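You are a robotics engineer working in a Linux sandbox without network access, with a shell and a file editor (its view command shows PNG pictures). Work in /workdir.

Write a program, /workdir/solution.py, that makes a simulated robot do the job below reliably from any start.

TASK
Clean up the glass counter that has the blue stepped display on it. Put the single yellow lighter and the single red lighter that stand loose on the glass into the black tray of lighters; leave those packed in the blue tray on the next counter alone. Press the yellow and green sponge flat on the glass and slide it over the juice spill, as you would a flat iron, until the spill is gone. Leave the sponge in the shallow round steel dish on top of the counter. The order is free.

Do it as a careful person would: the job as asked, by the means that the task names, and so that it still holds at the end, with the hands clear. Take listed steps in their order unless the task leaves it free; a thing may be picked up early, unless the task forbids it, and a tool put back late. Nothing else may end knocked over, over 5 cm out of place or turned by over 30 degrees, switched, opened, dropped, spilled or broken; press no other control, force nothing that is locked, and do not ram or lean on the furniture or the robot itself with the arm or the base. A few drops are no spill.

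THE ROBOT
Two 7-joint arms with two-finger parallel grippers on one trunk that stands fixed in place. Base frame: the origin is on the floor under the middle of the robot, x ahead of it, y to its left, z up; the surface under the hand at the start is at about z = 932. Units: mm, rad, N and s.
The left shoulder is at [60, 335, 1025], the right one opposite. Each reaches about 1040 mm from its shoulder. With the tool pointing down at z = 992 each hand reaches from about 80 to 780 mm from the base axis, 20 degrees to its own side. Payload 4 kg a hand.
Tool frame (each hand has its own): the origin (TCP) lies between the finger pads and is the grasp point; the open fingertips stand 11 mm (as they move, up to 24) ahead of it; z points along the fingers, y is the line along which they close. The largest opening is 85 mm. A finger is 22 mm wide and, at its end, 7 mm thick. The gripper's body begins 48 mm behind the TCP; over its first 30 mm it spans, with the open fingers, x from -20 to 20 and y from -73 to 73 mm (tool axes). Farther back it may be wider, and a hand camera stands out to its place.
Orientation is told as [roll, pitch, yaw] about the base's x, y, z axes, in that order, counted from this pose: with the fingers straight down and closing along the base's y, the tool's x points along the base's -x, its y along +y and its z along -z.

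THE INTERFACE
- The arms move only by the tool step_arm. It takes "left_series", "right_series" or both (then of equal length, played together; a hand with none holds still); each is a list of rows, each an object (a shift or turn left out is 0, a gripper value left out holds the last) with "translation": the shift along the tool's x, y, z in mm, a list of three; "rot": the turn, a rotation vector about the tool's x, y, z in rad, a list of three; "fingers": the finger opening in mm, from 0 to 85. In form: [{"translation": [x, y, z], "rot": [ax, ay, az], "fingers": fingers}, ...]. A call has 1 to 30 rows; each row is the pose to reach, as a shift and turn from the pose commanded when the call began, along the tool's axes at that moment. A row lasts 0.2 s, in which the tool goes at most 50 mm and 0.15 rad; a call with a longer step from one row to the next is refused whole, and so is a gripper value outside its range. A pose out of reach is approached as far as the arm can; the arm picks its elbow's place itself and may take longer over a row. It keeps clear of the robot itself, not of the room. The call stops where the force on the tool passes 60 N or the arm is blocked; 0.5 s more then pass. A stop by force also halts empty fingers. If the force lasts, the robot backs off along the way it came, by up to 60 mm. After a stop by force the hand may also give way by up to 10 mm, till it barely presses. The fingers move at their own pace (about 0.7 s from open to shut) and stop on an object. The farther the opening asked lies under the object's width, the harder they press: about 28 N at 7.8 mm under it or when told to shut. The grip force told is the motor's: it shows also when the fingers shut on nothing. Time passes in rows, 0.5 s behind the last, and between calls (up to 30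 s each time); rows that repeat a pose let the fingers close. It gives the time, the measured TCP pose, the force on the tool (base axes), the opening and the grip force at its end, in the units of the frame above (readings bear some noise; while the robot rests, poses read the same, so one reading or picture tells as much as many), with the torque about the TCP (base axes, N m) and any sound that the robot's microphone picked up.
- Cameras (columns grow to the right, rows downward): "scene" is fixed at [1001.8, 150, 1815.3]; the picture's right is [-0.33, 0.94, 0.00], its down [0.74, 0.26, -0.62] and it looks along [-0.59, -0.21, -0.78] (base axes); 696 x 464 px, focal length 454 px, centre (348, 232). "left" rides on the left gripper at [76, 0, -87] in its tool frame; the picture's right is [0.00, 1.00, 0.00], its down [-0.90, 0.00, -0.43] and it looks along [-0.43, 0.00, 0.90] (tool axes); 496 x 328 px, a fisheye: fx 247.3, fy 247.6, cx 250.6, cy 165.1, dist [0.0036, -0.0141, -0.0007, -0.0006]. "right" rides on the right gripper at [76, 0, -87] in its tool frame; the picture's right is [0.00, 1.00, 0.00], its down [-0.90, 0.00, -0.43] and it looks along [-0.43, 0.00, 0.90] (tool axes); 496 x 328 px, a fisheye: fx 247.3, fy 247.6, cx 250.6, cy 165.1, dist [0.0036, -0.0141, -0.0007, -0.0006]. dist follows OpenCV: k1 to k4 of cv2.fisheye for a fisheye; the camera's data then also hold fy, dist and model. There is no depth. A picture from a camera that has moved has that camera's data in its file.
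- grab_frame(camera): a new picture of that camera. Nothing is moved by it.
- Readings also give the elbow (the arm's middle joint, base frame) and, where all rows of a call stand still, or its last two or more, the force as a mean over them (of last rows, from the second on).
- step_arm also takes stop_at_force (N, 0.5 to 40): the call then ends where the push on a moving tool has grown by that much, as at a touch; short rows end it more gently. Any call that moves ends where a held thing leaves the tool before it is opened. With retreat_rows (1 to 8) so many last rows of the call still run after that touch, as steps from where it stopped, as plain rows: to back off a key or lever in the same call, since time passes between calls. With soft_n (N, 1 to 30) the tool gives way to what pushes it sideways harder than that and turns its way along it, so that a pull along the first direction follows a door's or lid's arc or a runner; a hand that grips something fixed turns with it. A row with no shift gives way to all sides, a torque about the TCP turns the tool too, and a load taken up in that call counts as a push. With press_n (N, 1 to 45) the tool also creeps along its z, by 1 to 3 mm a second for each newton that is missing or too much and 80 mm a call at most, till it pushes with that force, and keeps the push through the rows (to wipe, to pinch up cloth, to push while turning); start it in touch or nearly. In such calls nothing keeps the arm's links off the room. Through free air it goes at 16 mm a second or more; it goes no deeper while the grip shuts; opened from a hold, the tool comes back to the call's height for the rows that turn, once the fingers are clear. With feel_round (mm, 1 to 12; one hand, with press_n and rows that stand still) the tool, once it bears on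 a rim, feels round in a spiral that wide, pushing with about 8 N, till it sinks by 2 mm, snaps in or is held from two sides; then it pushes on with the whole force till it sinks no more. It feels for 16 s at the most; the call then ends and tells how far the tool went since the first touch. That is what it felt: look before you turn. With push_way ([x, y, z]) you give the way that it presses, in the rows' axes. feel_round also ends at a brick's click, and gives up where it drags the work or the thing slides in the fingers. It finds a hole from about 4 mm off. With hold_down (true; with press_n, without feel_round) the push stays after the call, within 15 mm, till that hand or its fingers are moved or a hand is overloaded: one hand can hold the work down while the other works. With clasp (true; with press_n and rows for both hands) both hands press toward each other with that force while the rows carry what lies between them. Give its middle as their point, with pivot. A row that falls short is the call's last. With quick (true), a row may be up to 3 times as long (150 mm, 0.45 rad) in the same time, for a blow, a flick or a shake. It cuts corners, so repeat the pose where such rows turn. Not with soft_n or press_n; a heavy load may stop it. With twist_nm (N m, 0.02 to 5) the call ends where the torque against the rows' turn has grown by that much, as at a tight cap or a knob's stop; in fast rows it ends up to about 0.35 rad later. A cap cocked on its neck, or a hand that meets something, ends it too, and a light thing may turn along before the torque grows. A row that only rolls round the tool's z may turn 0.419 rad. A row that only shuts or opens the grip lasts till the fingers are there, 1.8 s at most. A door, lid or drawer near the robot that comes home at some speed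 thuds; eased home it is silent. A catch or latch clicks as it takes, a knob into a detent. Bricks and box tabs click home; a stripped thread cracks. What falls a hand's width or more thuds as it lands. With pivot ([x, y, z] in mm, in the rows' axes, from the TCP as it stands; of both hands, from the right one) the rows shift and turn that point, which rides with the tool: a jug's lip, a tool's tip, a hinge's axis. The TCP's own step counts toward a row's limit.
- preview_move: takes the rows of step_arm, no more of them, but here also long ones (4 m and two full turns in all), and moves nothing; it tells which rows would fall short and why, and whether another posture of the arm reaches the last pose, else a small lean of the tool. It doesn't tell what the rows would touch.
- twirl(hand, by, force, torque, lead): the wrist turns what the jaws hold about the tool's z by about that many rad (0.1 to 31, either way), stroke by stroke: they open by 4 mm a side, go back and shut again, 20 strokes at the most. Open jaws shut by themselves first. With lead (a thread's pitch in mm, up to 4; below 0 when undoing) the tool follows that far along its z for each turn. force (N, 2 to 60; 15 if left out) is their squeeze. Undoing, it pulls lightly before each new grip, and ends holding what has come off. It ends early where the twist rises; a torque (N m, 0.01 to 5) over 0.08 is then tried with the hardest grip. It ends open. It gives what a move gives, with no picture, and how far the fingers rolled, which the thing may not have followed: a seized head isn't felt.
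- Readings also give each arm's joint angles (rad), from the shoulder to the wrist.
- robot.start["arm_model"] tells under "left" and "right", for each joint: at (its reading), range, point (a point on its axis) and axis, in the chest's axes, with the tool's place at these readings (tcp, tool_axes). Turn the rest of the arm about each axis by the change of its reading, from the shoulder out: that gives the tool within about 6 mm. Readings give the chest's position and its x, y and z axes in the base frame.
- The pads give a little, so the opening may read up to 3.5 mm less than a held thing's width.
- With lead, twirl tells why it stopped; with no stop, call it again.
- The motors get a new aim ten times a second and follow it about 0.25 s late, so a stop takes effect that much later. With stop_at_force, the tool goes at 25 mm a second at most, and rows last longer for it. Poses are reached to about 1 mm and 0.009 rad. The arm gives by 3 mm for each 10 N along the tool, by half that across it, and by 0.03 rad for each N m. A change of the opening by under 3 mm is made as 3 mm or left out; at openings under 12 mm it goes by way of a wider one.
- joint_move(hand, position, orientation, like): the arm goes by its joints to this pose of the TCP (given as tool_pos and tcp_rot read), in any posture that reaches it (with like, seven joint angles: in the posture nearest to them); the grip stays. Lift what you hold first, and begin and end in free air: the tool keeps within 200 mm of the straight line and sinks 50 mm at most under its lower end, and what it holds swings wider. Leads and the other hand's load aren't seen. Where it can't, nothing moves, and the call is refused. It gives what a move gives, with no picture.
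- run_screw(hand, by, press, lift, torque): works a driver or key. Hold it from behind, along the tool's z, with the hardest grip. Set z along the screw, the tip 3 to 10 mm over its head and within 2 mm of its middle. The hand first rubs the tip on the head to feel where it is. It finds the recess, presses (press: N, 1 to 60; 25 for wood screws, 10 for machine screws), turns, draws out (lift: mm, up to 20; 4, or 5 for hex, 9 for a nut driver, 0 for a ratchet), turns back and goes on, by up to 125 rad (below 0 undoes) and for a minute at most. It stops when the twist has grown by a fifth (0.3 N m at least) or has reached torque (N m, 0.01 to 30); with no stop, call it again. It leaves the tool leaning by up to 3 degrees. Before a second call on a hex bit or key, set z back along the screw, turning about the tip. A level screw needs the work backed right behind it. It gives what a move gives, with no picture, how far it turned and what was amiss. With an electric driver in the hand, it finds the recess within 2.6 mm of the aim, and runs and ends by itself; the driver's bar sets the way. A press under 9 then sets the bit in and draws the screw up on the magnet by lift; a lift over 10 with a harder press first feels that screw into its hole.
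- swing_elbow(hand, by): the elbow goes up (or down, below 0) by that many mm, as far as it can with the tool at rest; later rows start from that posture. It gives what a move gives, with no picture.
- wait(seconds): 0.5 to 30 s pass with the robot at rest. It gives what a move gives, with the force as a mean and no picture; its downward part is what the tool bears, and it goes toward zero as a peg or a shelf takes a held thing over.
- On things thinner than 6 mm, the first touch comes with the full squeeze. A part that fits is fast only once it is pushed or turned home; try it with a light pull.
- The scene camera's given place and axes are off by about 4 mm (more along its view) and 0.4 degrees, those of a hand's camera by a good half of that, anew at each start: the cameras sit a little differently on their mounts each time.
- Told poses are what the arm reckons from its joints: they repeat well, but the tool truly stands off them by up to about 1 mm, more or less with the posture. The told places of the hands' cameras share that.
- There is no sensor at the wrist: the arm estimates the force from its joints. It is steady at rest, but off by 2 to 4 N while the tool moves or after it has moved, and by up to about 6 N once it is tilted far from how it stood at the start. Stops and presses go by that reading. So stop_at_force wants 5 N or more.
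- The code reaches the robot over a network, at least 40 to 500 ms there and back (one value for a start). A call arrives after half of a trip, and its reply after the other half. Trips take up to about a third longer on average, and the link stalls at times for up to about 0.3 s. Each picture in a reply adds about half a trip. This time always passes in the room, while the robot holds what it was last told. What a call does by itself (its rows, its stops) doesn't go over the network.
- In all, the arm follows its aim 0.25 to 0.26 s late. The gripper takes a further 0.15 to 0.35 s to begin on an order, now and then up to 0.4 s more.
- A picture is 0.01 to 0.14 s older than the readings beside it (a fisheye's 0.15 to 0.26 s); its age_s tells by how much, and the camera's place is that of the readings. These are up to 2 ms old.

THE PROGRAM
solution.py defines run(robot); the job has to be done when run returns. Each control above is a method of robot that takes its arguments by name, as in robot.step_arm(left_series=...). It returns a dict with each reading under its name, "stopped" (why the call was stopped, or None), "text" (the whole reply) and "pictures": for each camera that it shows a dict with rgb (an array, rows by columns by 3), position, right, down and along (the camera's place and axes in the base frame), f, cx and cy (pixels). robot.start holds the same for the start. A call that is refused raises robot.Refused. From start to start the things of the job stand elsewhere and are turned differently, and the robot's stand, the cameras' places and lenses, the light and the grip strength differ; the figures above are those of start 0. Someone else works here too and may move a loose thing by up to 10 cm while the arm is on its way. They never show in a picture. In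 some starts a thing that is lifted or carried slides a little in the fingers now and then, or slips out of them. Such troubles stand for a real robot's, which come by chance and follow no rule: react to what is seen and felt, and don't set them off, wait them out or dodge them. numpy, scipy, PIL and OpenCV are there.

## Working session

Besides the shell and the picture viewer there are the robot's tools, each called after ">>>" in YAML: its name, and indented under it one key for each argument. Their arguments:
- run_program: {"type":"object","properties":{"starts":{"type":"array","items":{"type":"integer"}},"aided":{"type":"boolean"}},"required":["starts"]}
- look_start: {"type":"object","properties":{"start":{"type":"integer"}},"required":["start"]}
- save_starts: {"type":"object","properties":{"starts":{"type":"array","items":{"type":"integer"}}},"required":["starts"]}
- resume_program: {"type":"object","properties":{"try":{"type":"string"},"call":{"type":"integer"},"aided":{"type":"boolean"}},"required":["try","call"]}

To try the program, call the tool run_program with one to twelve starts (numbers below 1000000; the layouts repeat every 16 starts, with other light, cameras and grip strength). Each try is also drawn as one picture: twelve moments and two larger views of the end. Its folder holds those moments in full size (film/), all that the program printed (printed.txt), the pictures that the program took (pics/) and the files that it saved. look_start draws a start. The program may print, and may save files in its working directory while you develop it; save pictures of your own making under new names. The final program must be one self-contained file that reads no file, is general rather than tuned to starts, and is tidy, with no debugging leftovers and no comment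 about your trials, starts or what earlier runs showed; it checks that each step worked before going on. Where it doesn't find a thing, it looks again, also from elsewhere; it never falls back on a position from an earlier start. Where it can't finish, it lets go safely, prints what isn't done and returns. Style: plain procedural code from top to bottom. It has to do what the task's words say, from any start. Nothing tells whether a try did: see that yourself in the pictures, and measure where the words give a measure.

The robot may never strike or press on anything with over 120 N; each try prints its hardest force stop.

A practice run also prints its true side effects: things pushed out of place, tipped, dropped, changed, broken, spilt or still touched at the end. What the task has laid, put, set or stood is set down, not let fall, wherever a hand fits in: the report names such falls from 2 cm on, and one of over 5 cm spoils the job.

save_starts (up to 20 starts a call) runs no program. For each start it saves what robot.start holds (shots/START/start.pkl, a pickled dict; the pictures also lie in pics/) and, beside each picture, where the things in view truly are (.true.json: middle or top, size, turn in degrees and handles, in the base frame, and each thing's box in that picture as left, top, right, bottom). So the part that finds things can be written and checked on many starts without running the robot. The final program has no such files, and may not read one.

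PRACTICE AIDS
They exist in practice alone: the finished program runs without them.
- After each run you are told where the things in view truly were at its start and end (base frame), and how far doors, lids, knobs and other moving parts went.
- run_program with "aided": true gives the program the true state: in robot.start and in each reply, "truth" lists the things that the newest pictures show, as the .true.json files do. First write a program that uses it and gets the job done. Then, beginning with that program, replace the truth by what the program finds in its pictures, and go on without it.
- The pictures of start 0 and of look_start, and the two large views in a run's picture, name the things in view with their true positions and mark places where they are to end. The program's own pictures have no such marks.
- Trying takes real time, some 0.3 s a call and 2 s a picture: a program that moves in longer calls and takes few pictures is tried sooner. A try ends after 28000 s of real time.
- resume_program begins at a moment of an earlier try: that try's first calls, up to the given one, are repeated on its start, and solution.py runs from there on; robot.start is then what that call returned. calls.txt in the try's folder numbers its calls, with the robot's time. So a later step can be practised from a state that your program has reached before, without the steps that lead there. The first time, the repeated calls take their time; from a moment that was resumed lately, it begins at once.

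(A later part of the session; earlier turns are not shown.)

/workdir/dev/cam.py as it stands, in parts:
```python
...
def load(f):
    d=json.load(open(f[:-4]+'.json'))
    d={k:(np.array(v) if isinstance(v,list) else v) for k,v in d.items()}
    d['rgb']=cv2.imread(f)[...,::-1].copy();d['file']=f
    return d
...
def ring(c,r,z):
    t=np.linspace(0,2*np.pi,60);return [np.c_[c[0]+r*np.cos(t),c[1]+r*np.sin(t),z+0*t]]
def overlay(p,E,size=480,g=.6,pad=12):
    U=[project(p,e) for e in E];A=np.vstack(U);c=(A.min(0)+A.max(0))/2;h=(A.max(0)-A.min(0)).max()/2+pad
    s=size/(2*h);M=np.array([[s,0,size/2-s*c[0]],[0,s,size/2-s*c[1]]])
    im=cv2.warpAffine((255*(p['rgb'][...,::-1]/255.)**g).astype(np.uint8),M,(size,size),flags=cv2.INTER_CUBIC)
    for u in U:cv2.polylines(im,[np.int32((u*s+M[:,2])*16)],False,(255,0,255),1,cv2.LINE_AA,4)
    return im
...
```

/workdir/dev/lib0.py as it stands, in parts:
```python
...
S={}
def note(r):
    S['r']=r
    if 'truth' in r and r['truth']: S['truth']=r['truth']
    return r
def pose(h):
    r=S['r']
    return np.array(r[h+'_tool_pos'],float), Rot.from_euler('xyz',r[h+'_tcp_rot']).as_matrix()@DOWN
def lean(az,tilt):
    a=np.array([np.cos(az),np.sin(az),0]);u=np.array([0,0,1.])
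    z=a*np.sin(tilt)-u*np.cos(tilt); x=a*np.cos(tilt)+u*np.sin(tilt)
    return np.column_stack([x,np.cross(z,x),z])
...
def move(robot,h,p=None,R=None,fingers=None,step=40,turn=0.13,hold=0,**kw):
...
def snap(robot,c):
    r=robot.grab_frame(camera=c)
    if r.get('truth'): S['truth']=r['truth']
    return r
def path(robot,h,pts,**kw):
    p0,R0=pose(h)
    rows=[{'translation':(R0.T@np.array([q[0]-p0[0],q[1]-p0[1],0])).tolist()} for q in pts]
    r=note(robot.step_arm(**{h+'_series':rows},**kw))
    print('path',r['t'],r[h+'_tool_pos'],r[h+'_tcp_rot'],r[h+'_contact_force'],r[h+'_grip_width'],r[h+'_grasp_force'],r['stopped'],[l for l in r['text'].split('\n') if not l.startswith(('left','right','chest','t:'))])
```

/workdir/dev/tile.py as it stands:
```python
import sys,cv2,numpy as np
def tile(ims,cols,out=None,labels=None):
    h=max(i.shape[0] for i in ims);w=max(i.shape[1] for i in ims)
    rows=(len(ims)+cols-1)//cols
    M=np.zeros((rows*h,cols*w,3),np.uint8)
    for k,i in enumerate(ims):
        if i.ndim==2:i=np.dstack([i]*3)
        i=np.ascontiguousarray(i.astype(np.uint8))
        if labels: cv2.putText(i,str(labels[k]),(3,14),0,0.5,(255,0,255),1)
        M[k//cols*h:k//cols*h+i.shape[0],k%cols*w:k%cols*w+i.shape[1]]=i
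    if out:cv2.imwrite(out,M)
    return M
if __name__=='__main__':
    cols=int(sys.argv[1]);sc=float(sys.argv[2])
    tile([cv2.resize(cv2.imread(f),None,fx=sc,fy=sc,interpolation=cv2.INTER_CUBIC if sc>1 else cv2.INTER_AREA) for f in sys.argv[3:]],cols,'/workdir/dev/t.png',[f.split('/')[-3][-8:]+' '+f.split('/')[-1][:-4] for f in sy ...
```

>>> run_program:
  starts: [0]
  aided: true

```text
start 0: the program ran to its end; ended at 98 s after 59 calls; force stops 0; side effects: none; picture: runs/004_start0/film.png
truly, at the start (base frame, mm): lighter middle [517.0, 208.0, 972.0], turned -37.0 degrees; black lighter tray top [737.0, -83.0, 936.0], turned 94.0 degrees; lighter middle [553.0, 270.0, 972.0], turned -57.0 degrees; sponge middle [349.0, -502.0, 948.0]; used ashtray top [347.0, -22.0, 936.0], turned -179.0 degrees; rolling paper box middle [557.0, 40.0, 971.0], turned -87.0 degrees; rolling paper box middle [557.0, 40.0, 945.0], turned -82.0 degrees; used steel ashtray middle [347.0, -22.0, 947.0], turned -179.0 degrees; pouch pack middle [484.0, 474.0, 1059.0], turned -87.0 degrees; rolling paper box middle [560.0, -191.0, 971.0], turned -87.0 degrees; pouch pack middle [417.0, 470.0, 974.0], turned -87.0 degrees; pouch pack middle [550.0, 478.0, 1144.0], turned -87.0 degrees; rolling paper box middle [560.0, -191.0, 945.0], turned -90.0 degrees; incense box middle [737.0, 221.0, 1002.0], turned -57.0 degrees; incense box middle [722.0, 300.0, 1002.0], turned -67.0 degrees; pouch pack middle [481.0, 532.0, 1059.0], turned -86.0 degrees
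truly, at the end (base frame, mm): lighter middle [708.0, -49.0, 976.0], turned 7.0 degrees; black lighter tray top [737.0, -81.0, 936.0], turned 93.0 degrees; lighter middle [706.0, -10.0, 976.0], turned -85.0 degrees; sponge middle [356.0, -21.0, 966.0]; used ashtray top [347.0, -22.0, 936.0], turned -179.0 degrees; glass taster middle [488.0, -685.0, 1031.0], turned -77.0 degrees; glass taster middle [517.0, -678.0, 1031.0], turned -77.0 degrees; glass taster middle [494.0, -711.0, 1031.0], turned -77.0 degrees; pouch pack middle [484.0, 474.0, 1059.0], turned -87.0 degrees; glass taster middle [547.0, -671.0, 1031.0], turned -77.0 degrees; rolling paper box middle [532.0, -393.0, 945.0], turned -85.0 degrees; glass taster middle [524.0, -704.0, 1031.0], turned -77.0 degrees; glass taster middle [501.0, -737.0, 1031.0], turned -77.0 degrees; glass taster middle [553.0, -697.0, 1031.0], turned -77.0 degrees; glass taster middle [530.0, -730.0, 1031.0], turned -77.0 degrees; glass taster middle [507.0, -763.0, 1031.0], turned -77.0 degrees
 q [ 1.1  0.8  0.7  1.2  0.   0.7 -0.8]  []
left t 72.8 -> [700.5 -50.6 994.5] err [ 0.3 -0.   6.6] 0.005 F [-1.6, -0.8, 1.5] w 12.1 18.2 q [ 1.1  0.8  0.7  1.2  0.   0.6 -0.8] stopped in row 16 (left hand): the force on the tool changed []
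left t 74.5 -> [ 700.8  -50.6 1001.1] err [0. 0. 0.] 0.0 F [-1.3, -0.9, 0.7] w 24.0 0.1 q [ 1.1  0.8  0.7  1.2  0.   0.6 -0.8]  []
left t 75.5 -> [ 665.3  -53.1 1055.8] err [ 0.2  0.3 -0.7] 0.004 F [-2.2, 0.3, 0.0] w 24.0 0.0 q [ 1.2  0.7  0.8  1.2  0.1  0.7 -0.8]  []
left t 76.6 -> [ 650.5  -50.6 1120.5] err [-0.3 -0.5  0.3] 0.009 F [-1.7, -0.5, -1.2] w 24.0 0.0 q [ 1.2  0.6  0.8  1.1  0.1  0.9 -0.8]  []
left t 79.0 -> [ 545.9  265.4 1116.5] err [-1.1  0.1 -1.1] 0.009 F [1.0, -0.4, -0.8] w 49.9 0.1 q [ 1.6  0.3  1.3  1.8  0.5  0.8 -1.2]  []
left t 80.2 -> [545.9 265.4 996.5] err [ 1.  -1.   0.6] 0.007 F [-0.6, -1.4, -0.1] w 49.9 0.1 q [ 1.4  0.5  1.2  2.   0.4  0.4 -1.3]  []
left t 82.4 -> [545.9 265.4 996.5] err [-0.6  0.6 -1.2] 0.007 F [-0.9, -0.6, 0.1] w 24.0 27.2 q [ 1.4  0.5  1.2  2.1  0.4  0.4 -1.3]  []
left t 83.5 -> [ 545.9  265.4 1071.5] err [0.1 0.4 1.1] 0.004 F [-2.0, -0.1, -1.3] w 24.0 26.9 q [ 1.5  0.3  1.3  1.9  0.5  0.7 -1.2]  []
left t 85.7 -> [ 697.5  -12.6 1071.5] err [ 0.2 -1.1 -0.6] 0.003 F [-0.9, 0.3, -0.7] w 24.0 26.9 q [ 1.   0.7  0.6  1.2  0.1  0.7 -0.8]  []
[{'name': 'lighter', 'centre': [709.0, -51.0, 976.0], 'size': [24.0, 12.0, 79.0], 'yaw': 4.0, 'tilt': 0, 'foot_top_z': [936.0, 1015.0]}, {'name': 'lighter', 'centre': [707.0, -14.0, 1046.0], 'size': [24.0, 12.0, 79.0], 'yaw': -86.0, 'tilt': 0, 'foot_top_z': [1007.0, 1086.0]}]
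left t 86.8 -> [ 697.5  -12.6 1008.5] err [-0.2 -0.   0.9] 0.004 F [-0.5, 0.6, 1.7] w 24.0 27.6 q [ 1.1  0.7  0.7  1.3  0.1  0.6 -0.8]  []
left t 90.5 -> [697.5 -12.6 994.5] err [-0.5  0.9  5.2] 0.003 F [-0.6, -0.3, 2.6] w 24.0 27.3 q [ 1.1  0.7  0.7  1.3  0.1  0.6 -0.8] stopped in row 15 (left hand): the force on the tool changed []
left t 92.3 -> [697.  -11.7 999.7] err [ 0.  -0.1 -0.1] 0.002 F [-0.1, -0.1, 2.2] w 36.1 0.1 q [ 1.1  0.7  0.7  1.3  0.1  0.6 -0.8]  []
left t 93.4 -> [ 662.3  -15.1 1055.8] err [ 0.4 -0.1  0.2] 0.004 F [-0.8, -0.1, 0.3] w 36.1 0.0 q [ 1.1  0.6  0.7  1.3  0.2  0.7 -0.8]  []
left t 94.5 -> [ 647.5  -12.6 1120.5] err [-0.  -0.4  0.2] 0.007 F [-1.6, 0.6, 0.7] w 36.1 0.1 q [ 1.2  0.6  0.7  1.2  0.2  0.8 -0.8]  []
left t 97.6 -> [ 350  330 1250] err [ 1.1 -0.2  1.1] 0.007 F [0.3, -0.3, -1.7] w 36.1 0.2 q [ 1.4 -0.7  0.2  1.9  0.9  1.6 -1.1]  []
```

```bash
cd /workdir; sed -n 6,27p runs/004_start0/printed.txt | cut -c1-150; python3 dev/tile.py 4 0.85 $(ls runs/004_start0/pics/*{right,left}.png | grep -v 000_ | sort| head -12)
```

```text
right t 18.3 -> [ 348.3 -502.7  961.8] err [ 0.6 -0.6  1.9] 0.004 F [-0.2, -1.6, 4.9] w 46.9 7.0 q [ 0.3  0.2  1.   2.  -0.2  1.   0.6]  []
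right t 20.1 -> [ 349 -502 1032] err [ 0.3 -0.3 -1.1] 0.002 F [-0.7, -0.8, 0.2] w 46.0 5.7 q [ 0.4  0.1  1.   1.8 -0.1  1.2  0.5]  []
right t 24.2 -> [ 366  170 1032] err [-0.5  0.5 -3. ] 0.005 F [2.8, -0.4, 0.9] w 46.0 5.8 q [ 1.2  0.7  0.4  0.9 -0.2  1.6 -0.8]  []
right t 25.2 -> [366 170 970] err [ 0.5 -0.1  0.8] 0.002 F [0.8, -1.5, -0.7] w 46.0 5.7 q [ 1.2  0.7  0.4  1.  -0.2  1.4 -0.8]  []
path 26.8 [365.5, 170.2, 962.7] [0.0, 0.002, -3.072] [1.5, -2.4, 3.9] 46.9 7.2 None []
path 33.4 [364.4, 170.4, 957.8] [0.002, -0.003, -3.07] [-1.9, -0.7, 8.1] 46.9 7.9 None []
path 40.2 [365.0, 170.3, 955.6] [0.002, -0.003, -3.068] [-4.5, -4.5, 7.8] 46.9 8.1 None []
right t 41.3 -> [ 365.   170.3 1025.6] err [ 2.8 -1.  -4.8] 0.005 F [-0.5, -2.8, -1.1] w 46.4 5.8 q [ 1.1  0.7  0.3  0.9 -0.2  1.5 -0.8]  []
right t 42.9 -> [ 347  -22 1032] err [-0.4 -0.6 -1. ] 0.004 F [-0.4, 0.8, -0.3] w 46.4 6.2 q [ 1.1  0.3  0.3  1.6 -0.1  1.3 -0.7]  []
right t 43.7 -> [347 -22 997] err [0.6 0.2 0.3] 0.005 F [1.3, -1.8, -0.3] w 46.4 6.2 q [ 1.   0.3  0.3  1.6 -0.1  1.2 -0.6]  []
right t 48.4 -> [347 -22 957] err [0.5 0.8 8.2] 0.002 F [0.2, -1.0, 5.1] w 46.4 6.7 q [ 1.1  0.4  0.3  1.7 -0.1  1.1 -0.6] stopped in row 20 (right ha
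right t 50.1 -> [347.5 -21.2 965.2] err [-0.9 -0.2 -1. ] 0.0 F [0.3, -0.5, 0.6] w 66.4 0.1 q [ 1.1  0.4  0.3  1.7 -0.1  1.1 -0.6]  []
right t 51.3 -> [ 347  -22 1052] err [ 0.  -0.5  0.9] 0.003 F [-1.0, -1.6, 0.8] w 66.4 0.1 q [ 1.1  0.3  0.3  1.5 -0.1  1.4 -0.7]  []
right t 52.8 -> [ 316  125 1022] err [ 0.5  0.3 -0.6] 0.006 F [0.2, -0.4, -0.7] w 85.1 0.1 q [ 1.5  0.4  0.3  1.5  0.2  1.1 -1.2]  []
right t 56.9 -> [ 349 -502 1122] err [-0.7 -0.8 -3.3] 0.007 F [0.3, -0.6, 0.5] w 85.1 0.1 q [ 1.3 -0.4  1.4  1.6  0.4  1.6 -0.1]  []
left t 59.8 -> [ 510.2  213.1 1116.5] err [-0.7 -0.3 -0.2] 0.004 F [-0.7, 0.1, -0.4] w 50.4 0.0 q [-0.2 -0.  -0.1  2.  -0.8  0.7  1.2]  []
left t 61.4 -> [510.2 213.1 996.5] err [ 0.8  0.3 -0.3] 0.007 F [-0.1, 0.2, 0.8] w 50.4 0.1 q [-0.4  0.2 -0.4  2.2 -1.3  0.4  1.8]  []
left t 62.9 -> [510.2 213.1 996.5] err [-0.   0.2  0.9] 0.003 F [-0.3, 0.3, -0.1] w 12.1 18.8 q [-0.4  0.2 -0.4  2.2 -1.3  0.4  1.8]  []
left t 64.2 -> [ 510.2  213.1 1071.5] err [ 0.1 -0.2 -0.2] 0.004 F [-0.7, -0.2, -1.7] w 12.1 19.2 q [-0.4  0.  -0.3  2.1 -0.9  0.6  1.4]  []
left t 67.5 -> [ 700.5  -50.6 1071.5] err [ 0.8  0.6 -0.2] 0.003 F [-0.5, 0.1, -0.1] w 12.1 18.9 q [ 1.1  0.8  0.7  1.1  0.   0.8 -0.7]  []
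[{'name': 'lighter', 'centre': [709.0, -52.0, 1047.0], 'size': [24.0, 12.0, 79.0], 'yaw': 4.0, 'tilt': 0, 'foot_top_z': [1007.0, 1086.0]}, {'name': 'l
left t 68.8 -> [ 700.5  -50.6 1008.5] err [-0.7  0.1  1.3] 0.005 F [-1.2, -0.1, 1.2] w 12.1 19.0 q [ 1.1  0.8  0.7  1.2  0.   0.7 -0.8]  []
```

View /workdir/dev/t.png

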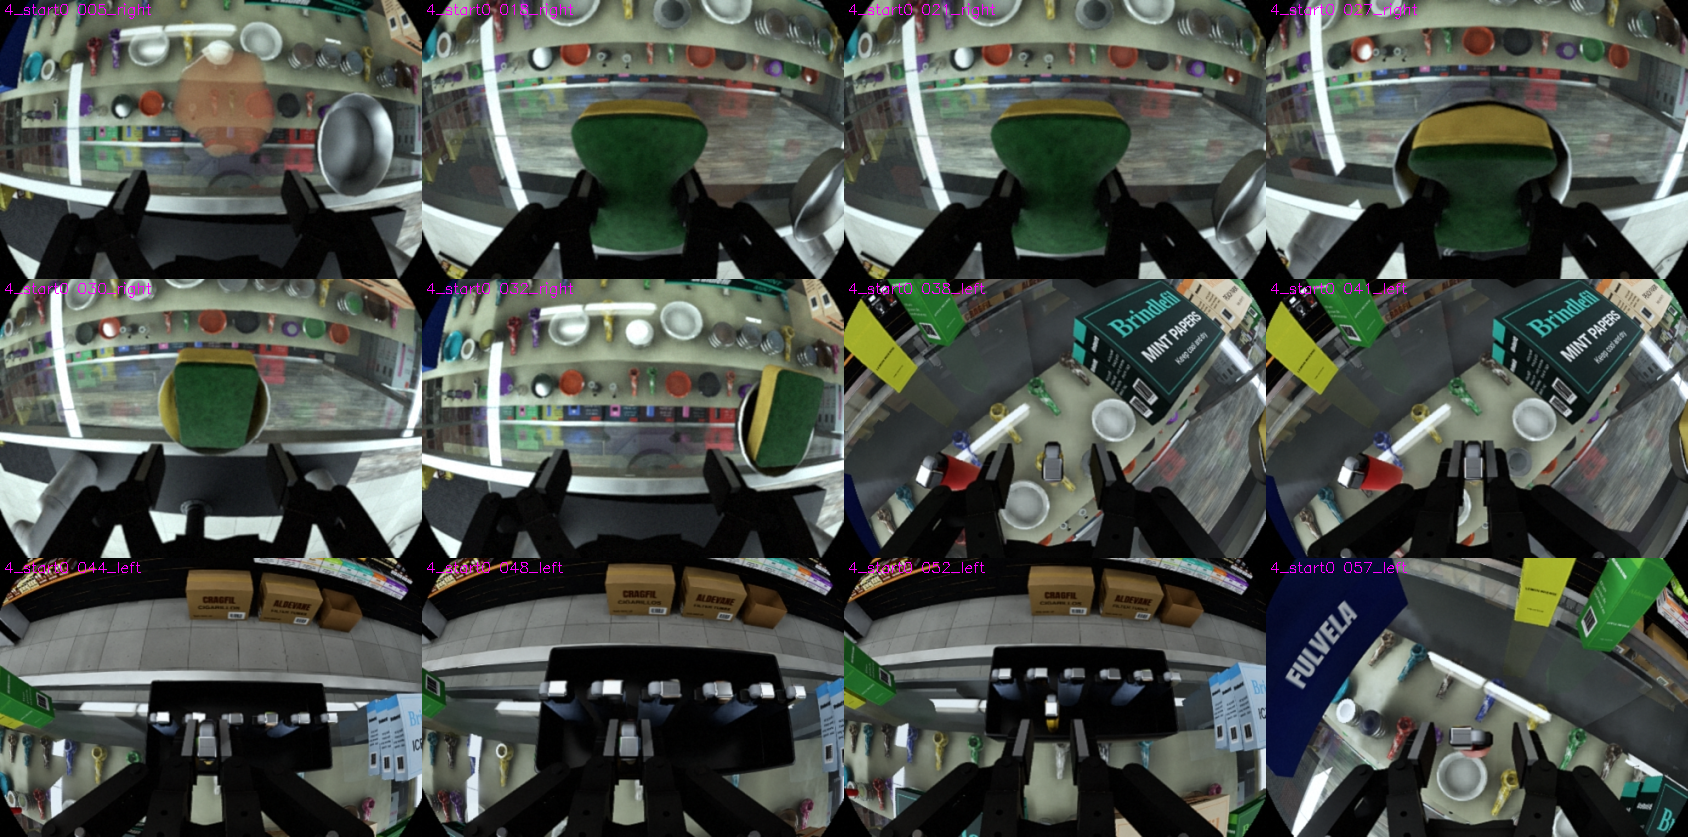

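```bash
cd /workdir; head -9 runs/004_start0/calls.txt; cat dev/lib0.py > solution.py; cat >> solution.py <<'E'
def sp(robot):
    snap(robot,'right');print('   ',[(t['centre'],t.get('corners'),t.get('top_z')) for t in S['truth'] if t['name'] in('sponge','used steel ashtray')])
def run(robot):
    note(robot.wait(seconds=0.5))
    rad=np.radians;G=932
    c=np.array([366,125])
    for w in(40,34,28):
        move(robot,'right',[349,-502,G+30],fingers=w,hold=2)
    sp(robot)
    move(robot,'right',[349,-502,G+100])
    move(robot,'right',[c[0],c[1]+45,G+100],lean(rad(4),0))
    sp(robot)
    move(robot,'right',[c[0],c[1]+45,G+38])
    path(robot,'right',[c+[0,45]]*5,press_n=7)
    for k in range(3):
        t=np.arange(1,31)/30*2*np.pi
        path(robot,'right',c+np.c_[(35+10*k)*np.sin(t)*(-1)**k,45*np.cos(t)],press_n=7)
        sp(robot)
    move(robot,'right',pose('right')[0]+[0,0,70])
    move(robot,'right',[347,-22,G+100])
    sp(robot)
    d=np.array([347,-22,0])-[t for t in S['truth'] if t['name']=='sponge'][0]['centre'];p=pose('right')[0]+d
    move(robot,'right',[p[0],p[1],G+65])
    for z in(56,50,44,38,34):
        move(robot,'right',[p[0],p[1],G+z],step=2)
    sp(robot)
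    move(robot,'right',fingers=50,hold=2)
    move(robot,'right',fingers=70,hold=2)
    sp(robot)
    move(robot,'right',[p[0],p[1],G+120])
    sp(robot)
    robot.wait(seconds=10)
    move(robot,'right',[c[0]-50,c[1]-30,G+70],lean(rad(-20),0.4),fingers=85);sp(robot)
E
```

```text
1 3.2 s step_arm
2 6.4 s step_arm
3 10.3 s step_arm
4 10.4 s grab_frame
5 15.1 s step_arm
6 15.2 s grab_frame
7 16.3 s step_arm
8 18.3 s step_arm
9 20.1 s step_arm
```

>>> resume_program:
  try: "runs/004_start0"
  call: 7
  aided: true

```text
start 0: the program ran to its end; ended at 82 s after 34 calls; force stops 0; side effects: none; picture: runs/005_start0/film.png
truly, at the start (base frame, mm): lighter middle [517.0, 208.0, 972.0], turned -37.0 degrees; black lighter tray top [737.0, -83.0, 936.0], turned 94.0 degrees; lighter middle [553.0, 270.0, 972.0], turned -57.0 degrees; sponge middle [349.0, -502.0, 948.0]; used ashtray top [347.0, -22.0, 936.0], turned -179.0 degrees; rolling paper box middle [557.0, 40.0, 971.0], turned -87.0 degrees; rolling paper box middle [557.0, 40.0, 945.0], turned -82.0 degrees; used steel ashtray middle [347.0, -22.0, 947.0], turned -179.0 degrees; pouch pack middle [484.0, 474.0, 1059.0], turned -87.0 degrees; rolling paper box middle [560.0, -191.0, 971.0], turned -87.0 degrees; pouch pack middle [417.0, 470.0, 974.0], turned -87.0 degrees; pouch pack middle [550.0, 478.0, 1144.0], turned -87.0 degrees; rolling paper box middle [560.0, -191.0, 945.0], turned -90.0 degrees; incense box middle [737.0, 221.0, 1002.0], turned -57.0 degrees; incense box middle [722.0, 300.0, 1002.0], turned -67.0 degrees; pouch pack middle [481.0, 532.0, 1059.0], turned -86.0 degrees
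truly, at the end (base frame, mm): lighter middle [517.0, 208.0, 972.0], turned -37.0 degrees; black lighter tray top [737.0, -83.0, 936.0], turned 94.0 degrees; lighter middle [553.0, 270.0, 972.0], turned -57.0 degrees; sponge middle [347.0, -22.0, 969.0]; used ashtray top [347.0, -22.0, 936.0], turned -179.0 degrees; used steel ashtray middle [347.0, -22.0, 947.0], turned -179.0 degrees; rolling paper box middle [557.0, 40.0, 971.0], turned -87.0 degrees; rolling paper box middle [557.0, 40.0, 945.0], turned -82.0 degrees; pouch pack middle [550.0, 478.0, 1144.0], turned -87.0 degrees; pouch pack middle [484.0, 474.0, 1059.0], turned -87.0 degrees; pouch pack middle [546.0, 536.0, 1144.0], turned -87.0 degrees; pouch pack middle [481.0, 532.0, 1059.0], turned -86.0 degrees; pouch pack middle [417.0, 470.0, 974.0], turned -87.0 degrees; herb grinder middle [499.0, 130.0, 732.0], turned -81.0 degrees; blue counter display middle [518.0, 528.0, 1107.0], turned -87.0 degrees; pouch pack middle [415.0, 528.0, 974.0], turned -86.0 degrees
6.0), ([347.0, -22.0, 947.0], None, None)]
right t 53.2 -> [ 360.8  171.9 1033.1] err [ 1.6 -1.2 -4.7] 0.006 F [0.7, 0.4, -2.2] w 30.4 11.1 q [ 1.1  0.7  0.3  0.9 -0.2  1.5 -0.9]  []
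right t 55.5 -> [ 347  -22 1032] err [-0.1  0.8  0.1] 0.0 F [0.5, -2.0, -0.3] w 30.4 10.8 q [ 1.   0.3  0.3  1.6 -0.1  1.3 -0.7]  []
    [([347.0, -21.0, 1007.0], [[385.0, 14.0, 996.0], [304.0, 8.0, 996.0], [308.0, -56.0, 996.0], [390.0, -51.0, 996.0]], 1028.0), ([347.0, -22.0, 947.0], None, None)]
right t 56.4 -> [346.9 -22.2 997. ] err [-0.5 -0.2  0.3] 0.001 F [1.1, -1.5, 0.8] w 30.4 10.7 q [ 1.   0.3  0.3  1.7 -0.1  1.2 -0.7]  []
right t 58.0 -> [346.9 -22.2 988. ] err [0.5 0.5 0.7] 0.002 F [-0.9, -2.6, 2.7] w 30.8 11.0 q [ 1.   0.3  0.3  1.7 -0.1  1.2 -0.6]  []
right t 59.4 -> [346.9 -22.2 982. ] err [ 0.1 -0.2  0.9] 0.002 F [-0.3, -1.9, 2.6] w 30.8 11.6 q [ 1.   0.3  0.3  1.7 -0.1  1.1 -0.6]  []
right t 60.8 -> [346.9 -22.2 976. ] err [-0.2  0.1 -0.2] 0.001 F [0.2, -2.1, 3.9] w 30.8 12.0 q [ 1.   0.3  0.3  1.7 -0.1  1.1 -0.6]  []
right t 62.0 -> [346.9 -22.2 970. ] err [0.5 0.1 1.3] 0.003 F [-0.9, -2.5, 5.6] w 31.2 12.4 q [ 1.   0.3  0.3  1.7 -0.1  1.1 -0.6]  []
right t 63.2 -> [346.9 -22.2 966. ] err [0.4 0.5 2.1] 0.005 F [-1.1, -3.1, 8.3] w 31.2 12.8 q [ 1.   0.3  0.3  1.7 -0.1  1.1 -0.6]  []
    [([347.0, -22.0, 956.0], [[387.0, 7.0, 959.0], [306.0, 6.0, 953.0], [310.0, -53.0, 954.0], [387.0, -50.0, 954.0]], 977.0), ([347.0, -22.0, 947.0], None, None)]
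right t 65.9 -> [347.3 -21.7 968.1] err [0.  0.1 2.6] 0.0 F [-0.9, -2.0, 1.2] w 51.9 5.7 q [ 1.   0.3  0.3  1.7 -0.1  1.1 -0.6]  []
right t 68.2 -> [347.3 -21.6 970.7] err [ 0.5 -1.2 -0.9] 0.0 F [-0.2, -1.7, -1.2] w 70.0 0.1 q [ 1.   0.3  0.3  1.7 -0.1  1.1 -0.6]  []
    [([347.0, -22.0, 969.0], [[390.0, 10.0, 982.0], [300.0, 6.0, 980.0], [303.0, -54.0, 979.0], [393.0, -51.0, 981.0]], 987.0), ([347.0, -22.0, 947.0], None, None)]
right t 69.6 -> [ 346.9  -22.2 1052. ] err [-1.1  0.  -6.4] 0.002 F [1.7, -0.9, -0.2] w 70.0 0.0 q [ 1.   0.3  0.3  1.6 -0.1  1.3 -0.7]  []
    [([347.0, -22.0, 969.0], [[390.0, 10.0, 982.0], [300.0, 6.0, 980.0], [303.0, -54.0, 979.0], [393.0, -51.0, 981.0]], 987.0), ([347.0, -22.0, 947.0], None, None)]
right t 82.1 -> [ 316   95 1002] err [-0.5 -0.8 -0.6] 0.005 F [1.8, -0.8, 0.6] w 84.7 0.1 q [ 1.5  0.5  0.4  1.5  0.2  1.2 -1.6]  []
    [([347.0, -22.0, 969.0], [[390.0, 10.0, 982.0], [300.0, 6.0, 980.0], [303.0, -54.0, 979.0], [393.0, -51.0, 981.0]], 987.0), ([347.0, -22.0, 947.0], None, None)]
```

```bash
cd /workdir; d=$(ls -d runs/* | tail -1); cat $d/printed.txt | sed 's/ q \[.*//' | cut -c1-220 | head -22; python3 dev/tile.py 4 0.75 $(ls $d/pics/*right.png | tail -10 | sed -n '2,5p;7,10p')
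```

```text
right t 19.9 -> [ 349 -502  962] err [1.1 0.  2.5] 0.005 F [0.5, -1.6, 5.4] w 42.5 8.7
right t 21.9 -> [ 349 -502  962] err [ 0.5 -0.4  1. ] 0.005 F [1.4, -2.3, 7.5] w 37.6 10.2
right t 23.1 -> [ 349 -502  962] err [ 0.3 -0.4  1. ] 0.002 F [1.1, -2.6, 9.3] w 31.7 14.1
    [([349.0, -502.0, 948.0], [[314.0, -464.0, 936.0], [302.0, -524.0, 936.0], [385.0, -541.0, 936.0], [397.0, -480.0, 936.0]], 965.0)]
right t 25.0 -> [ 349 -502 1032] err [-1.8 -0.3 -4.2] 0.005 F [2.6, -1.1, -0.6] w 30.4 10.9
right t 29.2 -> [ 366  170 1032] err [1.  0.1 1. ] 0.004 F [0.9, -1.0, 1.1] w 30.4 10.5
    [([367.0, 170.0, 1008.0], [[406.0, 205.0, 997.0], [324.0, 200.0, 997.0], [328.0, 135.0, 997.0], [410.0, 140.0, 997.0]], 1028.0), ([347.0, -22.0, 947.0], None, None)]
right t 30.4 -> [366 170 970] err [ 0.5 -0.2  1.8] 0.002 F [-0.9, -1.8, 2.7] w 30.8 11.5
path 32.0 [366.0, 170.0, 967.9] [-0.007, 0.003, -3.072] [-0.9, -1.7, 4.8] 31.2 11.8 None []
path 38.5 [363.0, 170.5, 962.9] [-0.007, -0.002, -3.07] [-3.9, -1.2, 7.8] 31.2 13.9 None []
    [([361.0, 170.0, 948.0], [[401.0, 203.0, 949.0], [317.0, 198.0, 936.0], [321.0, 137.0, 936.0], [405.0, 143.0, 935.0]], 966.0), ([347.0, -22.0, 947.0], None, None)]
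path 45.3 [371.9, 168.7, 963.2] [-0.007, 0.011, -3.073] [2.8, -1.6, 5.8] 31.2 13.5 None []
    [([374.0, 169.0, 948.0], [[414.0, 202.0, 936.0], [330.0, 196.0, 950.0], [335.0, 135.0, 935.0], [418.0, 141.0, 937.0]], 966.0), ([347.0, -22.0, 947.0], None, None)]
path 52.0 [360.8, 171.9, 963.1] [-0.007, -0.002, -3.07] [-5.2, -1.7, 7.5] 31.2 13.5 None []
    [([359.0, 172.0, 948.0], [[398.0, 205.0, 949.0], [315.0, 199.0, 936.0], [319.0, 138.0, 936.0], [402.0, 144.0, 935.0]], 966.0), ([347.0, -22.0, 947.0], None, None)]
right t 53.2 -> [ 360.8  171.9 1033.1] err [ 1.6 -1.2 -4.7] 0.006 F [0.7, 0.4, -2.2] w 30.4 11.1
right t 55.5 -> [ 347  -22 1032] err [-0.1  0.8  0.1] 0.0 F [0.5, -2.0, -0.3] w 30.4 10.8
    [([347.0, -21.0, 1007.0], [[385.0, 14.0, 996.0], [304.0, 8.0, 996.0], [308.0, -56.0, 996.0], [390.0, -51.0, 996.0]], 1028.0), ([347.0, -22.0, 947.0], None, None)]
right t 56.4 -> [346.9 -22.2 997. ] err [-0.5 -0.2  0.3] 0.001 F [1.1, -1.5, 0.8] w 30.4 10.7
right t 58.0 -> [346.9 -22.2 988. ] err [0.5 0.5 0.7] 0.002 F [-0.9, -2.6, 2.7] w 30.8 11.0
right t 59.4 -> [346.9 -22.2 982. ] err [ 0.1 -0.2  0.9] 0.002 F [-0.3, -1.9, 2.6] w 30.8 11.6
right t 60.8 -> [346.9 -22.2 976. ] err [-0.2  0.1 -0.2] 0.001 F [0.2, -2.1, 3.9] w 30.8 12.0
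```

View /workdir/dev/t.png

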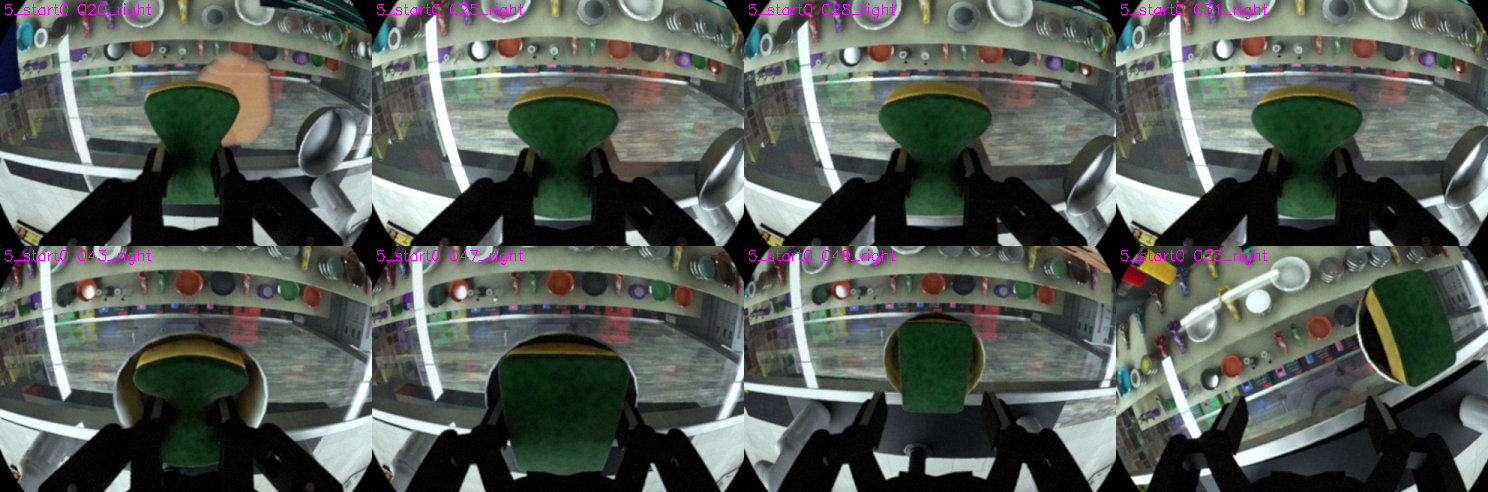

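```bash
cd /workdir; grep -n -B1 -A1 ' 63\.' runs/005_start0/calls.txt; cat dev/lib0.py > solution.py; cat >> solution.py <<'E'
def sp(robot):
    snap(robot,'right');print('   ',[(t['centre'],t.get('corners'),t.get('top_z')) for t in S['truth'] if t['name'] in('sponge','used steel ashtray')])
def run(robot):
    note(robot.wait(seconds=0.5))
    rad=np.radians;G=932
    p=np.array([347,-22])
    path(robot,'right',[p]*8,press_n=16)
    sp(robot)
    z=pose('right')[0][2]
    move(robot,'right',[*p,z-6],fingers=50,hold=2)
    sp(robot)
    move(robot,'right',[*p,z-6],fingers=70,hold=2)
    sp(robot)
    move(robot,'right',[p[0],p[1],G+100])
    robot.wait(seconds=5)
    sp(robot)
    move(robot,'right',[p[0],p[1],G+100],lean(rad(94),0),fingers=55)
    move(robot,'right',[p[0],p[1],G+75])
    path(robot,'right',[p]*12,press_n=15)
    sp(robot)
    move(robot,'right',[p[0],p[1],G+100])
    sp(robot)
    robot.wait(seconds=20)
    sp(robot)
E
```

```text
31-31 62.0 s step_arm
32:32 63.2 s step_arm
33:33 63.3 s grab_frame
34-34 65.9 s step_arm
```

>>> resume_program:
  try: "runs/005_start0"
  call: 32
  aided: true

```text
start 0: the program ran to its end; ended at 107 s after 18 calls; force stops 0; side effects: none; picture: runs/006_start0/film.png
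truly, at the start (base frame, mm): lighter middle [517.0, 208.0, 972.0], turned -37.0 degrees; black lighter tray top [737.0, -83.0, 936.0], turned 94.0 degrees; lighter middle [553.0, 270.0, 972.0], turned -57.0 degrees; sponge middle [349.0, -502.0, 948.0]; used ashtray top [347.0, -22.0, 936.0], turned -179.0 degrees; rolling paper box middle [557.0, 40.0, 971.0], turned -87.0 degrees; rolling paper box middle [557.0, 40.0, 945.0], turned -82.0 degrees; used steel ashtray middle [347.0, -22.0, 947.0], turned -179.0 degrees; pouch pack middle [484.0, 474.0, 1059.0], turned -87.0 degrees; rolling paper box middle [560.0, -191.0, 971.0], turned -87.0 degrees; pouch pack middle [417.0, 470.0, 974.0], turned -87.0 degrees; pouch pack middle [550.0, 478.0, 1144.0], turned -87.0 degrees; rolling paper box middle [560.0, -191.0, 945.0], turned -90.0 degrees; incense box middle [737.0, 221.0, 1002.0], turned -57.0 degrees; incense box middle [722.0, 300.0, 1002.0], turned -67.0 degrees; pouch pack middle [481.0, 532.0, 1059.0], turned -86.0 degrees
truly, at the end (base frame, mm): lighter middle [517.0, 208.0, 972.0], turned -37.0 degrees; black lighter tray top [737.0, -83.0, 936.0], turned 94.0 degrees; lighter middle [553.0, 270.0, 972.0], turned -57.0 degrees; sponge middle [345.0, -24.0, 966.0]; used ashtray top [345.0, -24.0, 936.0], turned -178.0 degrees; used steel ashtray middle [345.0, -24.0, 947.0], turned -178.0 degrees; rolling paper box middle [557.0, 40.0, 971.0], turned -87.0 degrees; rolling paper box middle [557.0, 40.0, 945.0], turned -82.0 degrees; pouch pack middle [550.0, 478.0, 1144.0], turned -87.0 degrees; pouch pack middle [484.0, 474.0, 1059.0], turned -87.0 degrees; rolling paper box middle [560.0, -191.0, 971.0], turned -87.0 degrees; rolling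 paper box middle [560.0, -191.0, 945.0], turned -90.0 degrees; pouch pack middle [546.0, 536.0, 1144.0], turned -87.0 degrees; pouch pack middle [481.0, 532.0, 1059.0], turned -86.0 degrees; pouch pack middle [417.0, 470.0, 974.0], turned -87.0 degrees; blue counter display middle [518.0, 528.0, 1107.0], turned -87.0 degrees
path 66.5 [347.7, -21.7, 963.4] [-0.009, 0.007, -3.072] [-0.5, -3.0, 15.2] 31.9 14.6 None []
    [([347.0, -22.0, 955.0], [[386.0, 7.0, 957.0], [307.0, 6.0, 951.0], [307.0, -50.0, 955.0], [387.0, -49.0, 952.0]], 976.0), ([347.0, -22.0, 947.0], None, None)]
right t 67.9 -> [347.  -22.  957.4] err [ 0.6  0.  -1.1] 0.005 F [1.1, -3.1, 12.9] w 52.4 5.4 q [ 1.   0.4  0.3  1.7 -0.1  1.1 -0.6]  []
    [([347.0, -22.0, 955.0], [[384.0, 11.0, 961.0], [306.0, 7.0, 961.0], [310.0, -55.0, 960.0], [387.0, -50.0, 961.0]], 977.0), ([347.0, -22.0, 947.0], None, None)]
right t 70.0 -> [347.  -22.  957.4] err [-2.2 -1.6 -6.1] 0.008 F [-0.6, -2.8, 1.0] w 69.5 0.5 q [ 1.   0.4  0.3  1.8 -0.1  1.  -0.6]  []
    [([346.0, -23.0, 968.0], [[389.0, 9.0, 980.0], [299.0, 5.0, 976.0], [302.0, -55.0, 978.0], [392.0, -51.0, 981.0]], 986.0), ([345.0, -24.0, 947.0], None, None)]
right t 72.1 -> [ 347  -22 1032] err [ 1.1 -0.4 -1.7] 0.003 F [0.1, -1.4, -1.4] w 70.0 0.0 q [ 1.   0.3  0.3  1.6 -0.1  1.3 -0.7]  []
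    [([345.0, -24.0, 968.0], [[388.0, 9.0, 980.0], [298.0, 4.0, 977.0], [301.0, -56.0, 979.0], [392.0, -51.0, 981.0]], 986.0), ([345.0, -24.0, 947.0], None, None)]
right t 81.0 -> [ 347  -22 1032] err [-1.1  0.9  0.6] 0.008 F [-0.6, -1.1, -2.5] w 55.2 0.0 q [ 0.9  0.3  0.   1.6 -0.   1.3  0.8]  []
right t 81.8 -> [ 347  -22 1007] err [-0.4 -1.3  0. ] 0.003 F [0.1, -0.7, -0.8] w 55.2 0.0 q [ 0.8  0.3  0.   1.6 -0.   1.2  0.8]  []
path 84.8 [348.1, -20.9, 978.4] [0.012, 0.007, -1.501] [1.5, -2.4, 10.6] 57.6 2.8 None []
    [([346.0, -23.0, 953.0], [[384.0, 8.0, 958.0], [304.0, 4.0, 960.0], [306.0, -54.0, 960.0], [387.0, -50.0, 960.0]], 971.0), ([345.0, -24.0, 947.0], None, None)]
right t 86.0 -> [ 347  -22 1032] err [-0.4 -0.2 -6.5] 0.006 F [-1.2, -2.8, -0.5] w 55.2 0.1 q [ 0.8  0.3  0.   1.6 -0.   1.3  0.8] stopped in row 2 (right hand): the held thing left the tool; []
    [([345.0, -24.0, 965.0], [[389.0, 9.0, 975.0], [299.0, 5.0, 974.0], [301.0, -55.0, 976.0], [392.0, -51.0, 977.0]], 983.0), ([345.0, -24.0, 947.0], None, None)]
    [([345.0, -24.0, 966.0], [[389.0, 9.0, 976.0], [299.0, 5.0, 974.0], [301.0, -55.0, 976.0], [392.0, -51.0, 978.0]], 983.0), ([345.0, -24.0, 947.0], None, None)]
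```

```bash
cd /workdir; d=$(ls -d runs/* | tail -1); cat $d/printed.txt | sed 's/ q \[.*//' | cut -c1-220 | head -6; python3 dev/tile.py 4 0.75 $(ls $d/pics/*right.png | tail -7)
```

```text
path 66.5 [347.7, -21.7, 963.4] [-0.009, 0.007, -3.072] [-0.5, -3.0, 15.2] 31.9 14.6 None []
    [([347.0, -22.0, 955.0], [[386.0, 7.0, 957.0], [307.0, 6.0, 951.0], [307.0, -50.0, 955.0], [387.0, -49.0, 952.0]], 976.0), ([347.0, -22.0, 947.0], None, None)]
right t 67.9 -> [347.  -22.  957.4] err [ 0.6  0.  -1.1] 0.005 F [1.1, -3.1, 12.9] w 52.4 5.4
    [([347.0, -22.0, 955.0], [[384.0, 11.0, 961.0], [306.0, 7.0, 961.0], [310.0, -55.0, 960.0], [387.0, -50.0, 961.0]], 977.0), ([347.0, -22.0, 947.0], None, None)]
right t 70.0 -> [347.  -22.  957.4] err [-2.2 -1.6 -6.1] 0.008 F [-0.6, -2.8, 1.0] w 69.5 0.5
    [([346.0, -23.0, 968.0], [[389.0, 9.0, 980.0], [299.0, 5.0, 976.0], [302.0, -55.0, 978.0], [392.0, -51.0, 981.0]], 986.0), ([345.0, -24.0, 947.0], None, None)]
```

View /workdir/dev/t.png

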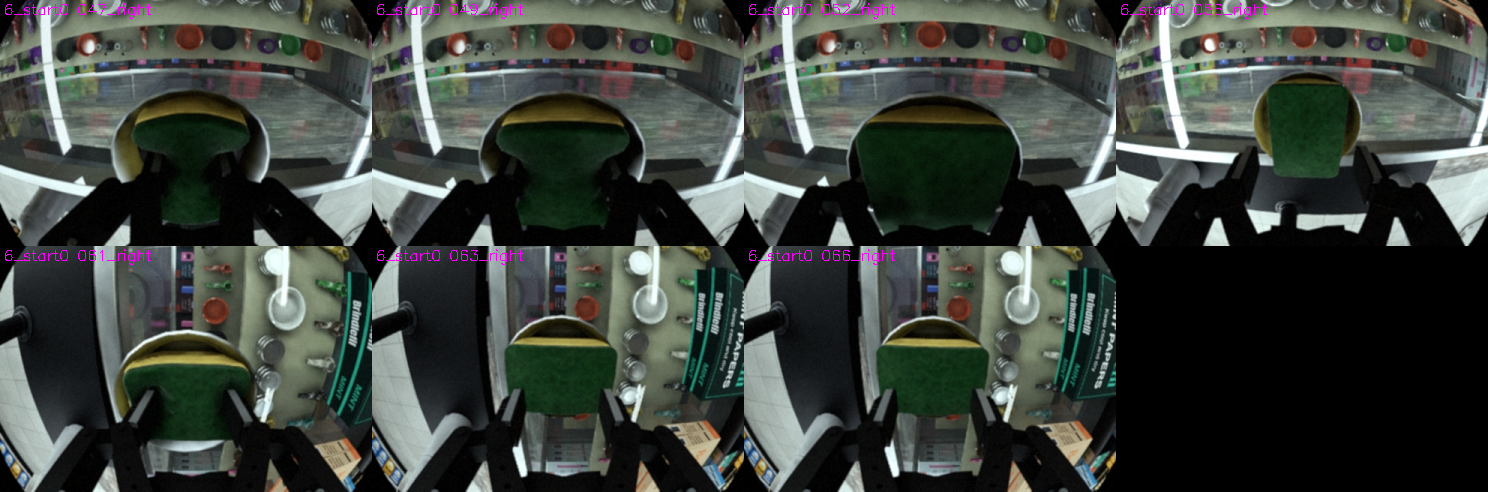

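```bash
cd /workdir; cat dev/lib0.py > solution.py; cat >> solution.py <<'E'
import time
def sp(robot):
    snap(robot,'right');print('   ',round(time.time()-T0),[(t['centre'],t.get('corners'),t.get('top_z')) for t in S['truth'] if t['name'] in('sponge','used steel ashtray')])
T0=time.time()
def run(robot):
    note(robot.wait(seconds=0.5))
    rad=np.radians;G=932
    for tilt,off in((10,3),(18,6)):
        R=lean(rad(4),rad(tilt));p=np.array([347+off,-22,G+27])-18*R[:,2]
        move(robot,'right',p+[0,0,25],R,fingers=28)
        move(robot,'right',p,R,step=5)
        sp(robot)
        move(robot,'right',p+4*R[:,2],R,fingers=70,hold=2)
        move(robot,'right',p-60*R[:,2],R)
        robot.wait(seconds=8)
        sp(robot);snap(robot,'scene')
        if tilt==10:
            move(robot,'right',p,R)
            move(robot,'right',p-5*R[:,2],R,fingers=28,hold=2)
E
```

```text
(no output)
```

>>> resume_program:
  try: "runs/005_start0"
  call: 32
  aided: true

```text
start 0: the program ran to its end; ended at 97 s after 19 calls; force stops 0; side effects: none; picture: runs/007_start0/film.png
truly, at the start (base frame, mm): lighter middle [517.0, 208.0, 972.0], turned -37.0 degrees; black lighter tray top [737.0, -83.0, 936.0], turned 94.0 degrees; lighter middle [553.0, 270.0, 972.0], turned -57.0 degrees; sponge middle [349.0, -502.0, 948.0]; used ashtray top [347.0, -22.0, 936.0], turned -179.0 degrees; rolling paper box middle [557.0, 40.0, 971.0], turned -87.0 degrees; rolling paper box middle [557.0, 40.0, 945.0], turned -82.0 degrees; used steel ashtray middle [347.0, -22.0, 947.0], turned -179.0 degrees; pouch pack middle [484.0, 474.0, 1059.0], turned -87.0 degrees; rolling paper box middle [560.0, -191.0, 971.0], turned -87.0 degrees; pouch pack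 middle [417.0, 470.0, 974.0], turned -87.0 degrees; pouch pack middle [550.0, 478.0, 1144.0], turned -87.0 degrees; rolling paper box middle [560.0, -191.0, 945.0], turned -90.0 degrees; incense box middle [737.0, 221.0, 1002.0], turned -57.0 degrees; incense box middle [722.0, 300.0, 1002.0], turned -67.0 degrees; pouch pack middle [481.0, 532.0, 1059.0], turned -86.0 degrees
truly, at the end (base frame, mm): lighter middle [517.0, 208.0, 972.0], turned -37.0 degrees; black lighter tray top [737.0, -83.0, 936.0], turned 94.0 degrees; lighter middle [553.0, 270.0, 972.0], turned -57.0 degrees; sponge middle [360.0, -22.0, 966.0]; used ashtray top [348.0, -23.0, 936.0], turned -178.0 degrees; used steel ashtray middle [348.0, -23.0, 947.0], turned -178.0 degrees; rolling paper box middle [557.0, 40.0, 971.0], turned -87.0 degrees; rolling paper box middle [557.0, 40.0, 945.0], turned -82.0 degrees; pouch pack middle [550.0, 478.0, 1144.0], turned -87.0 degrees; pouch pack middle [484.0, 474.0, 1059.0], turned -87.0 degrees; rolling paper box middle [560.0, -191.0, 971.0], turned -87.0 degrees; rolling paper box middle [560.0, -191.0, 945.0], turned -90.0 degrees; pouch pack middle [546.0, 536.0, 1144.0], turned -87.0 degrees; pouch pack middle [481.0, 532.0, 1059.0], turned -86.0 degrees; pouch pack middle [417.0, 470.0, 974.0], turned -87.0 degrees; blue counter display middle [518.0, 528.0, 1107.0], turned -87.0 degrees
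right t 66.1 -> [ 346.9  -22.2 1001.7] err [-0.8 -1.4 -4.2] 0.006 F [2.9, -0.7, -1.3] w 30.4 10.8 q [ 1.2  0.2  0.3  1.8  0.1  1.  -0.8]  []
right t 67.7 -> [346.9 -22.2 976.7] err [0.7 0.  1.9] 0.007 F [1.7, -1.7, 2.1] w 30.8 11.2 q [ 1.2  0.3  0.3  1.8  0.1  1.  -0.8]  []
    42 [([351.0, -22.0, 961.0], [[391.0, 12.0, 965.0], [308.0, 3.0, 967.0], [311.0, -54.0, 966.0], [395.0, -52.0, 964.0]], 989.0), ([349.0, -23.0, 947.0], None, None)]
right t 69.0 -> [347.6 -22.2 972.8] err [-0.8 -0.4 -2.5] 0.005 F [0.5, -2.0, -1.3] w 70.8 0.0 q [ 1.2  0.3  0.3  1.8  0.1  0.9 -0.8]  []
right t 70.2 -> [ 336.5  -22.9 1035.8] err [ 0.3 -0.1  0.9] 0.005 F [-1.1, -1.6, -1.6] w 70.8 0.1 q [ 1.2  0.2  0.3  1.7  0.1  1.1 -0.9]  []
    71 [([356.0, -22.0, 967.0], [[401.0, 10.0, 967.0], [308.0, 5.0, 966.0], [311.0, -55.0, 966.0], [404.0, -50.0, 967.0]], 995.0), ([349.0, -23.0, 947.0], None, None)]
right t 80.2 -> [346.9 -22.2 976.7] err [-0.2  0.1 -0.4] 0.003 F [-2.1, -1.3, -1.8] w 70.8 0.1 q [ 1.1  0.3  0.3  1.8  0.1  1.  -0.8]  []
right t 81.9 -> [346.  -22.3 981.7] err [0.7 0.6 2.1] 0.008 F [-1.5, -2.1, 0.1] w 31.2 8.8 q [ 1.1  0.2  0.3  1.8  0.1  1.  -0.8]  []
right t 82.9 -> [ 347.5  -22.4 1001.1] err [-0.9 -0.2 -1.7] 0.006 F [-0.1, -1.4, -2.0] w 30.8 9.1 q [ 1.3  0.2  0.3  1.9  0.2  0.9 -1. ]  []
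right t 84.5 -> [347.5 -22.4 976.1] err [0.5 0.1 2.9] 0.006 F [2.4, -2.1, 5.8] w 31.2 10.3 q [ 1.3  0.2  0.3  1.9  0.2  0.8 -1. ]  []
    109 [([361.0, -21.0, 963.0], [[403.0, 13.0, 972.0], [318.0, 4.0, 962.0], [322.0, -52.0, 962.0], [406.0, -51.0, 971.0]], 997.0), ([348.0, -23.0, 947.0], None, None)]
right t 86.6 -> [348.7 -22.3 972.3] err [-0.4 -0.2 -3.5] 0.008 F [1.4, -1.8, 0.0] w 70.4 0.1 q [ 1.2  0.2  0.3  1.9  0.2  0.8 -1. ]  []
right t 87.6 -> [ 329.   -23.7 1033.2] err [ 0.2  1.1 -0.1] 0.005 F [1.5, -0.6, -0.2] w 70.4 0.0 q [ 1.3  0.1  0.3  1.8  0.3  1.  -1.1]  []
    140 [([360.0, -22.0, 966.0], [[404.0, 10.0, 970.0], [311.0, 5.0, 963.0], [315.0, -55.0, 963.0], [408.0, -49.0, 969.0]], 996.0), ([348.0, -23.0, 947.0], None, None)]
```

```bash
cd /workdir; python3 - <<'E'
import sys,glob;sys.path.insert(0,'dev')
from cam import *;from tile import tile
d=sorted(glob.glob('runs/*'))[-1]
F=sorted(glob.glob(d+'/pics/*.png'))[-6:]
tile([overlay(load(f),ring((347,-22),65,961),330,.7) for f in F[1:3]+F[4:]],4,'dev/t.png')
E
```

```text
(no output)
```

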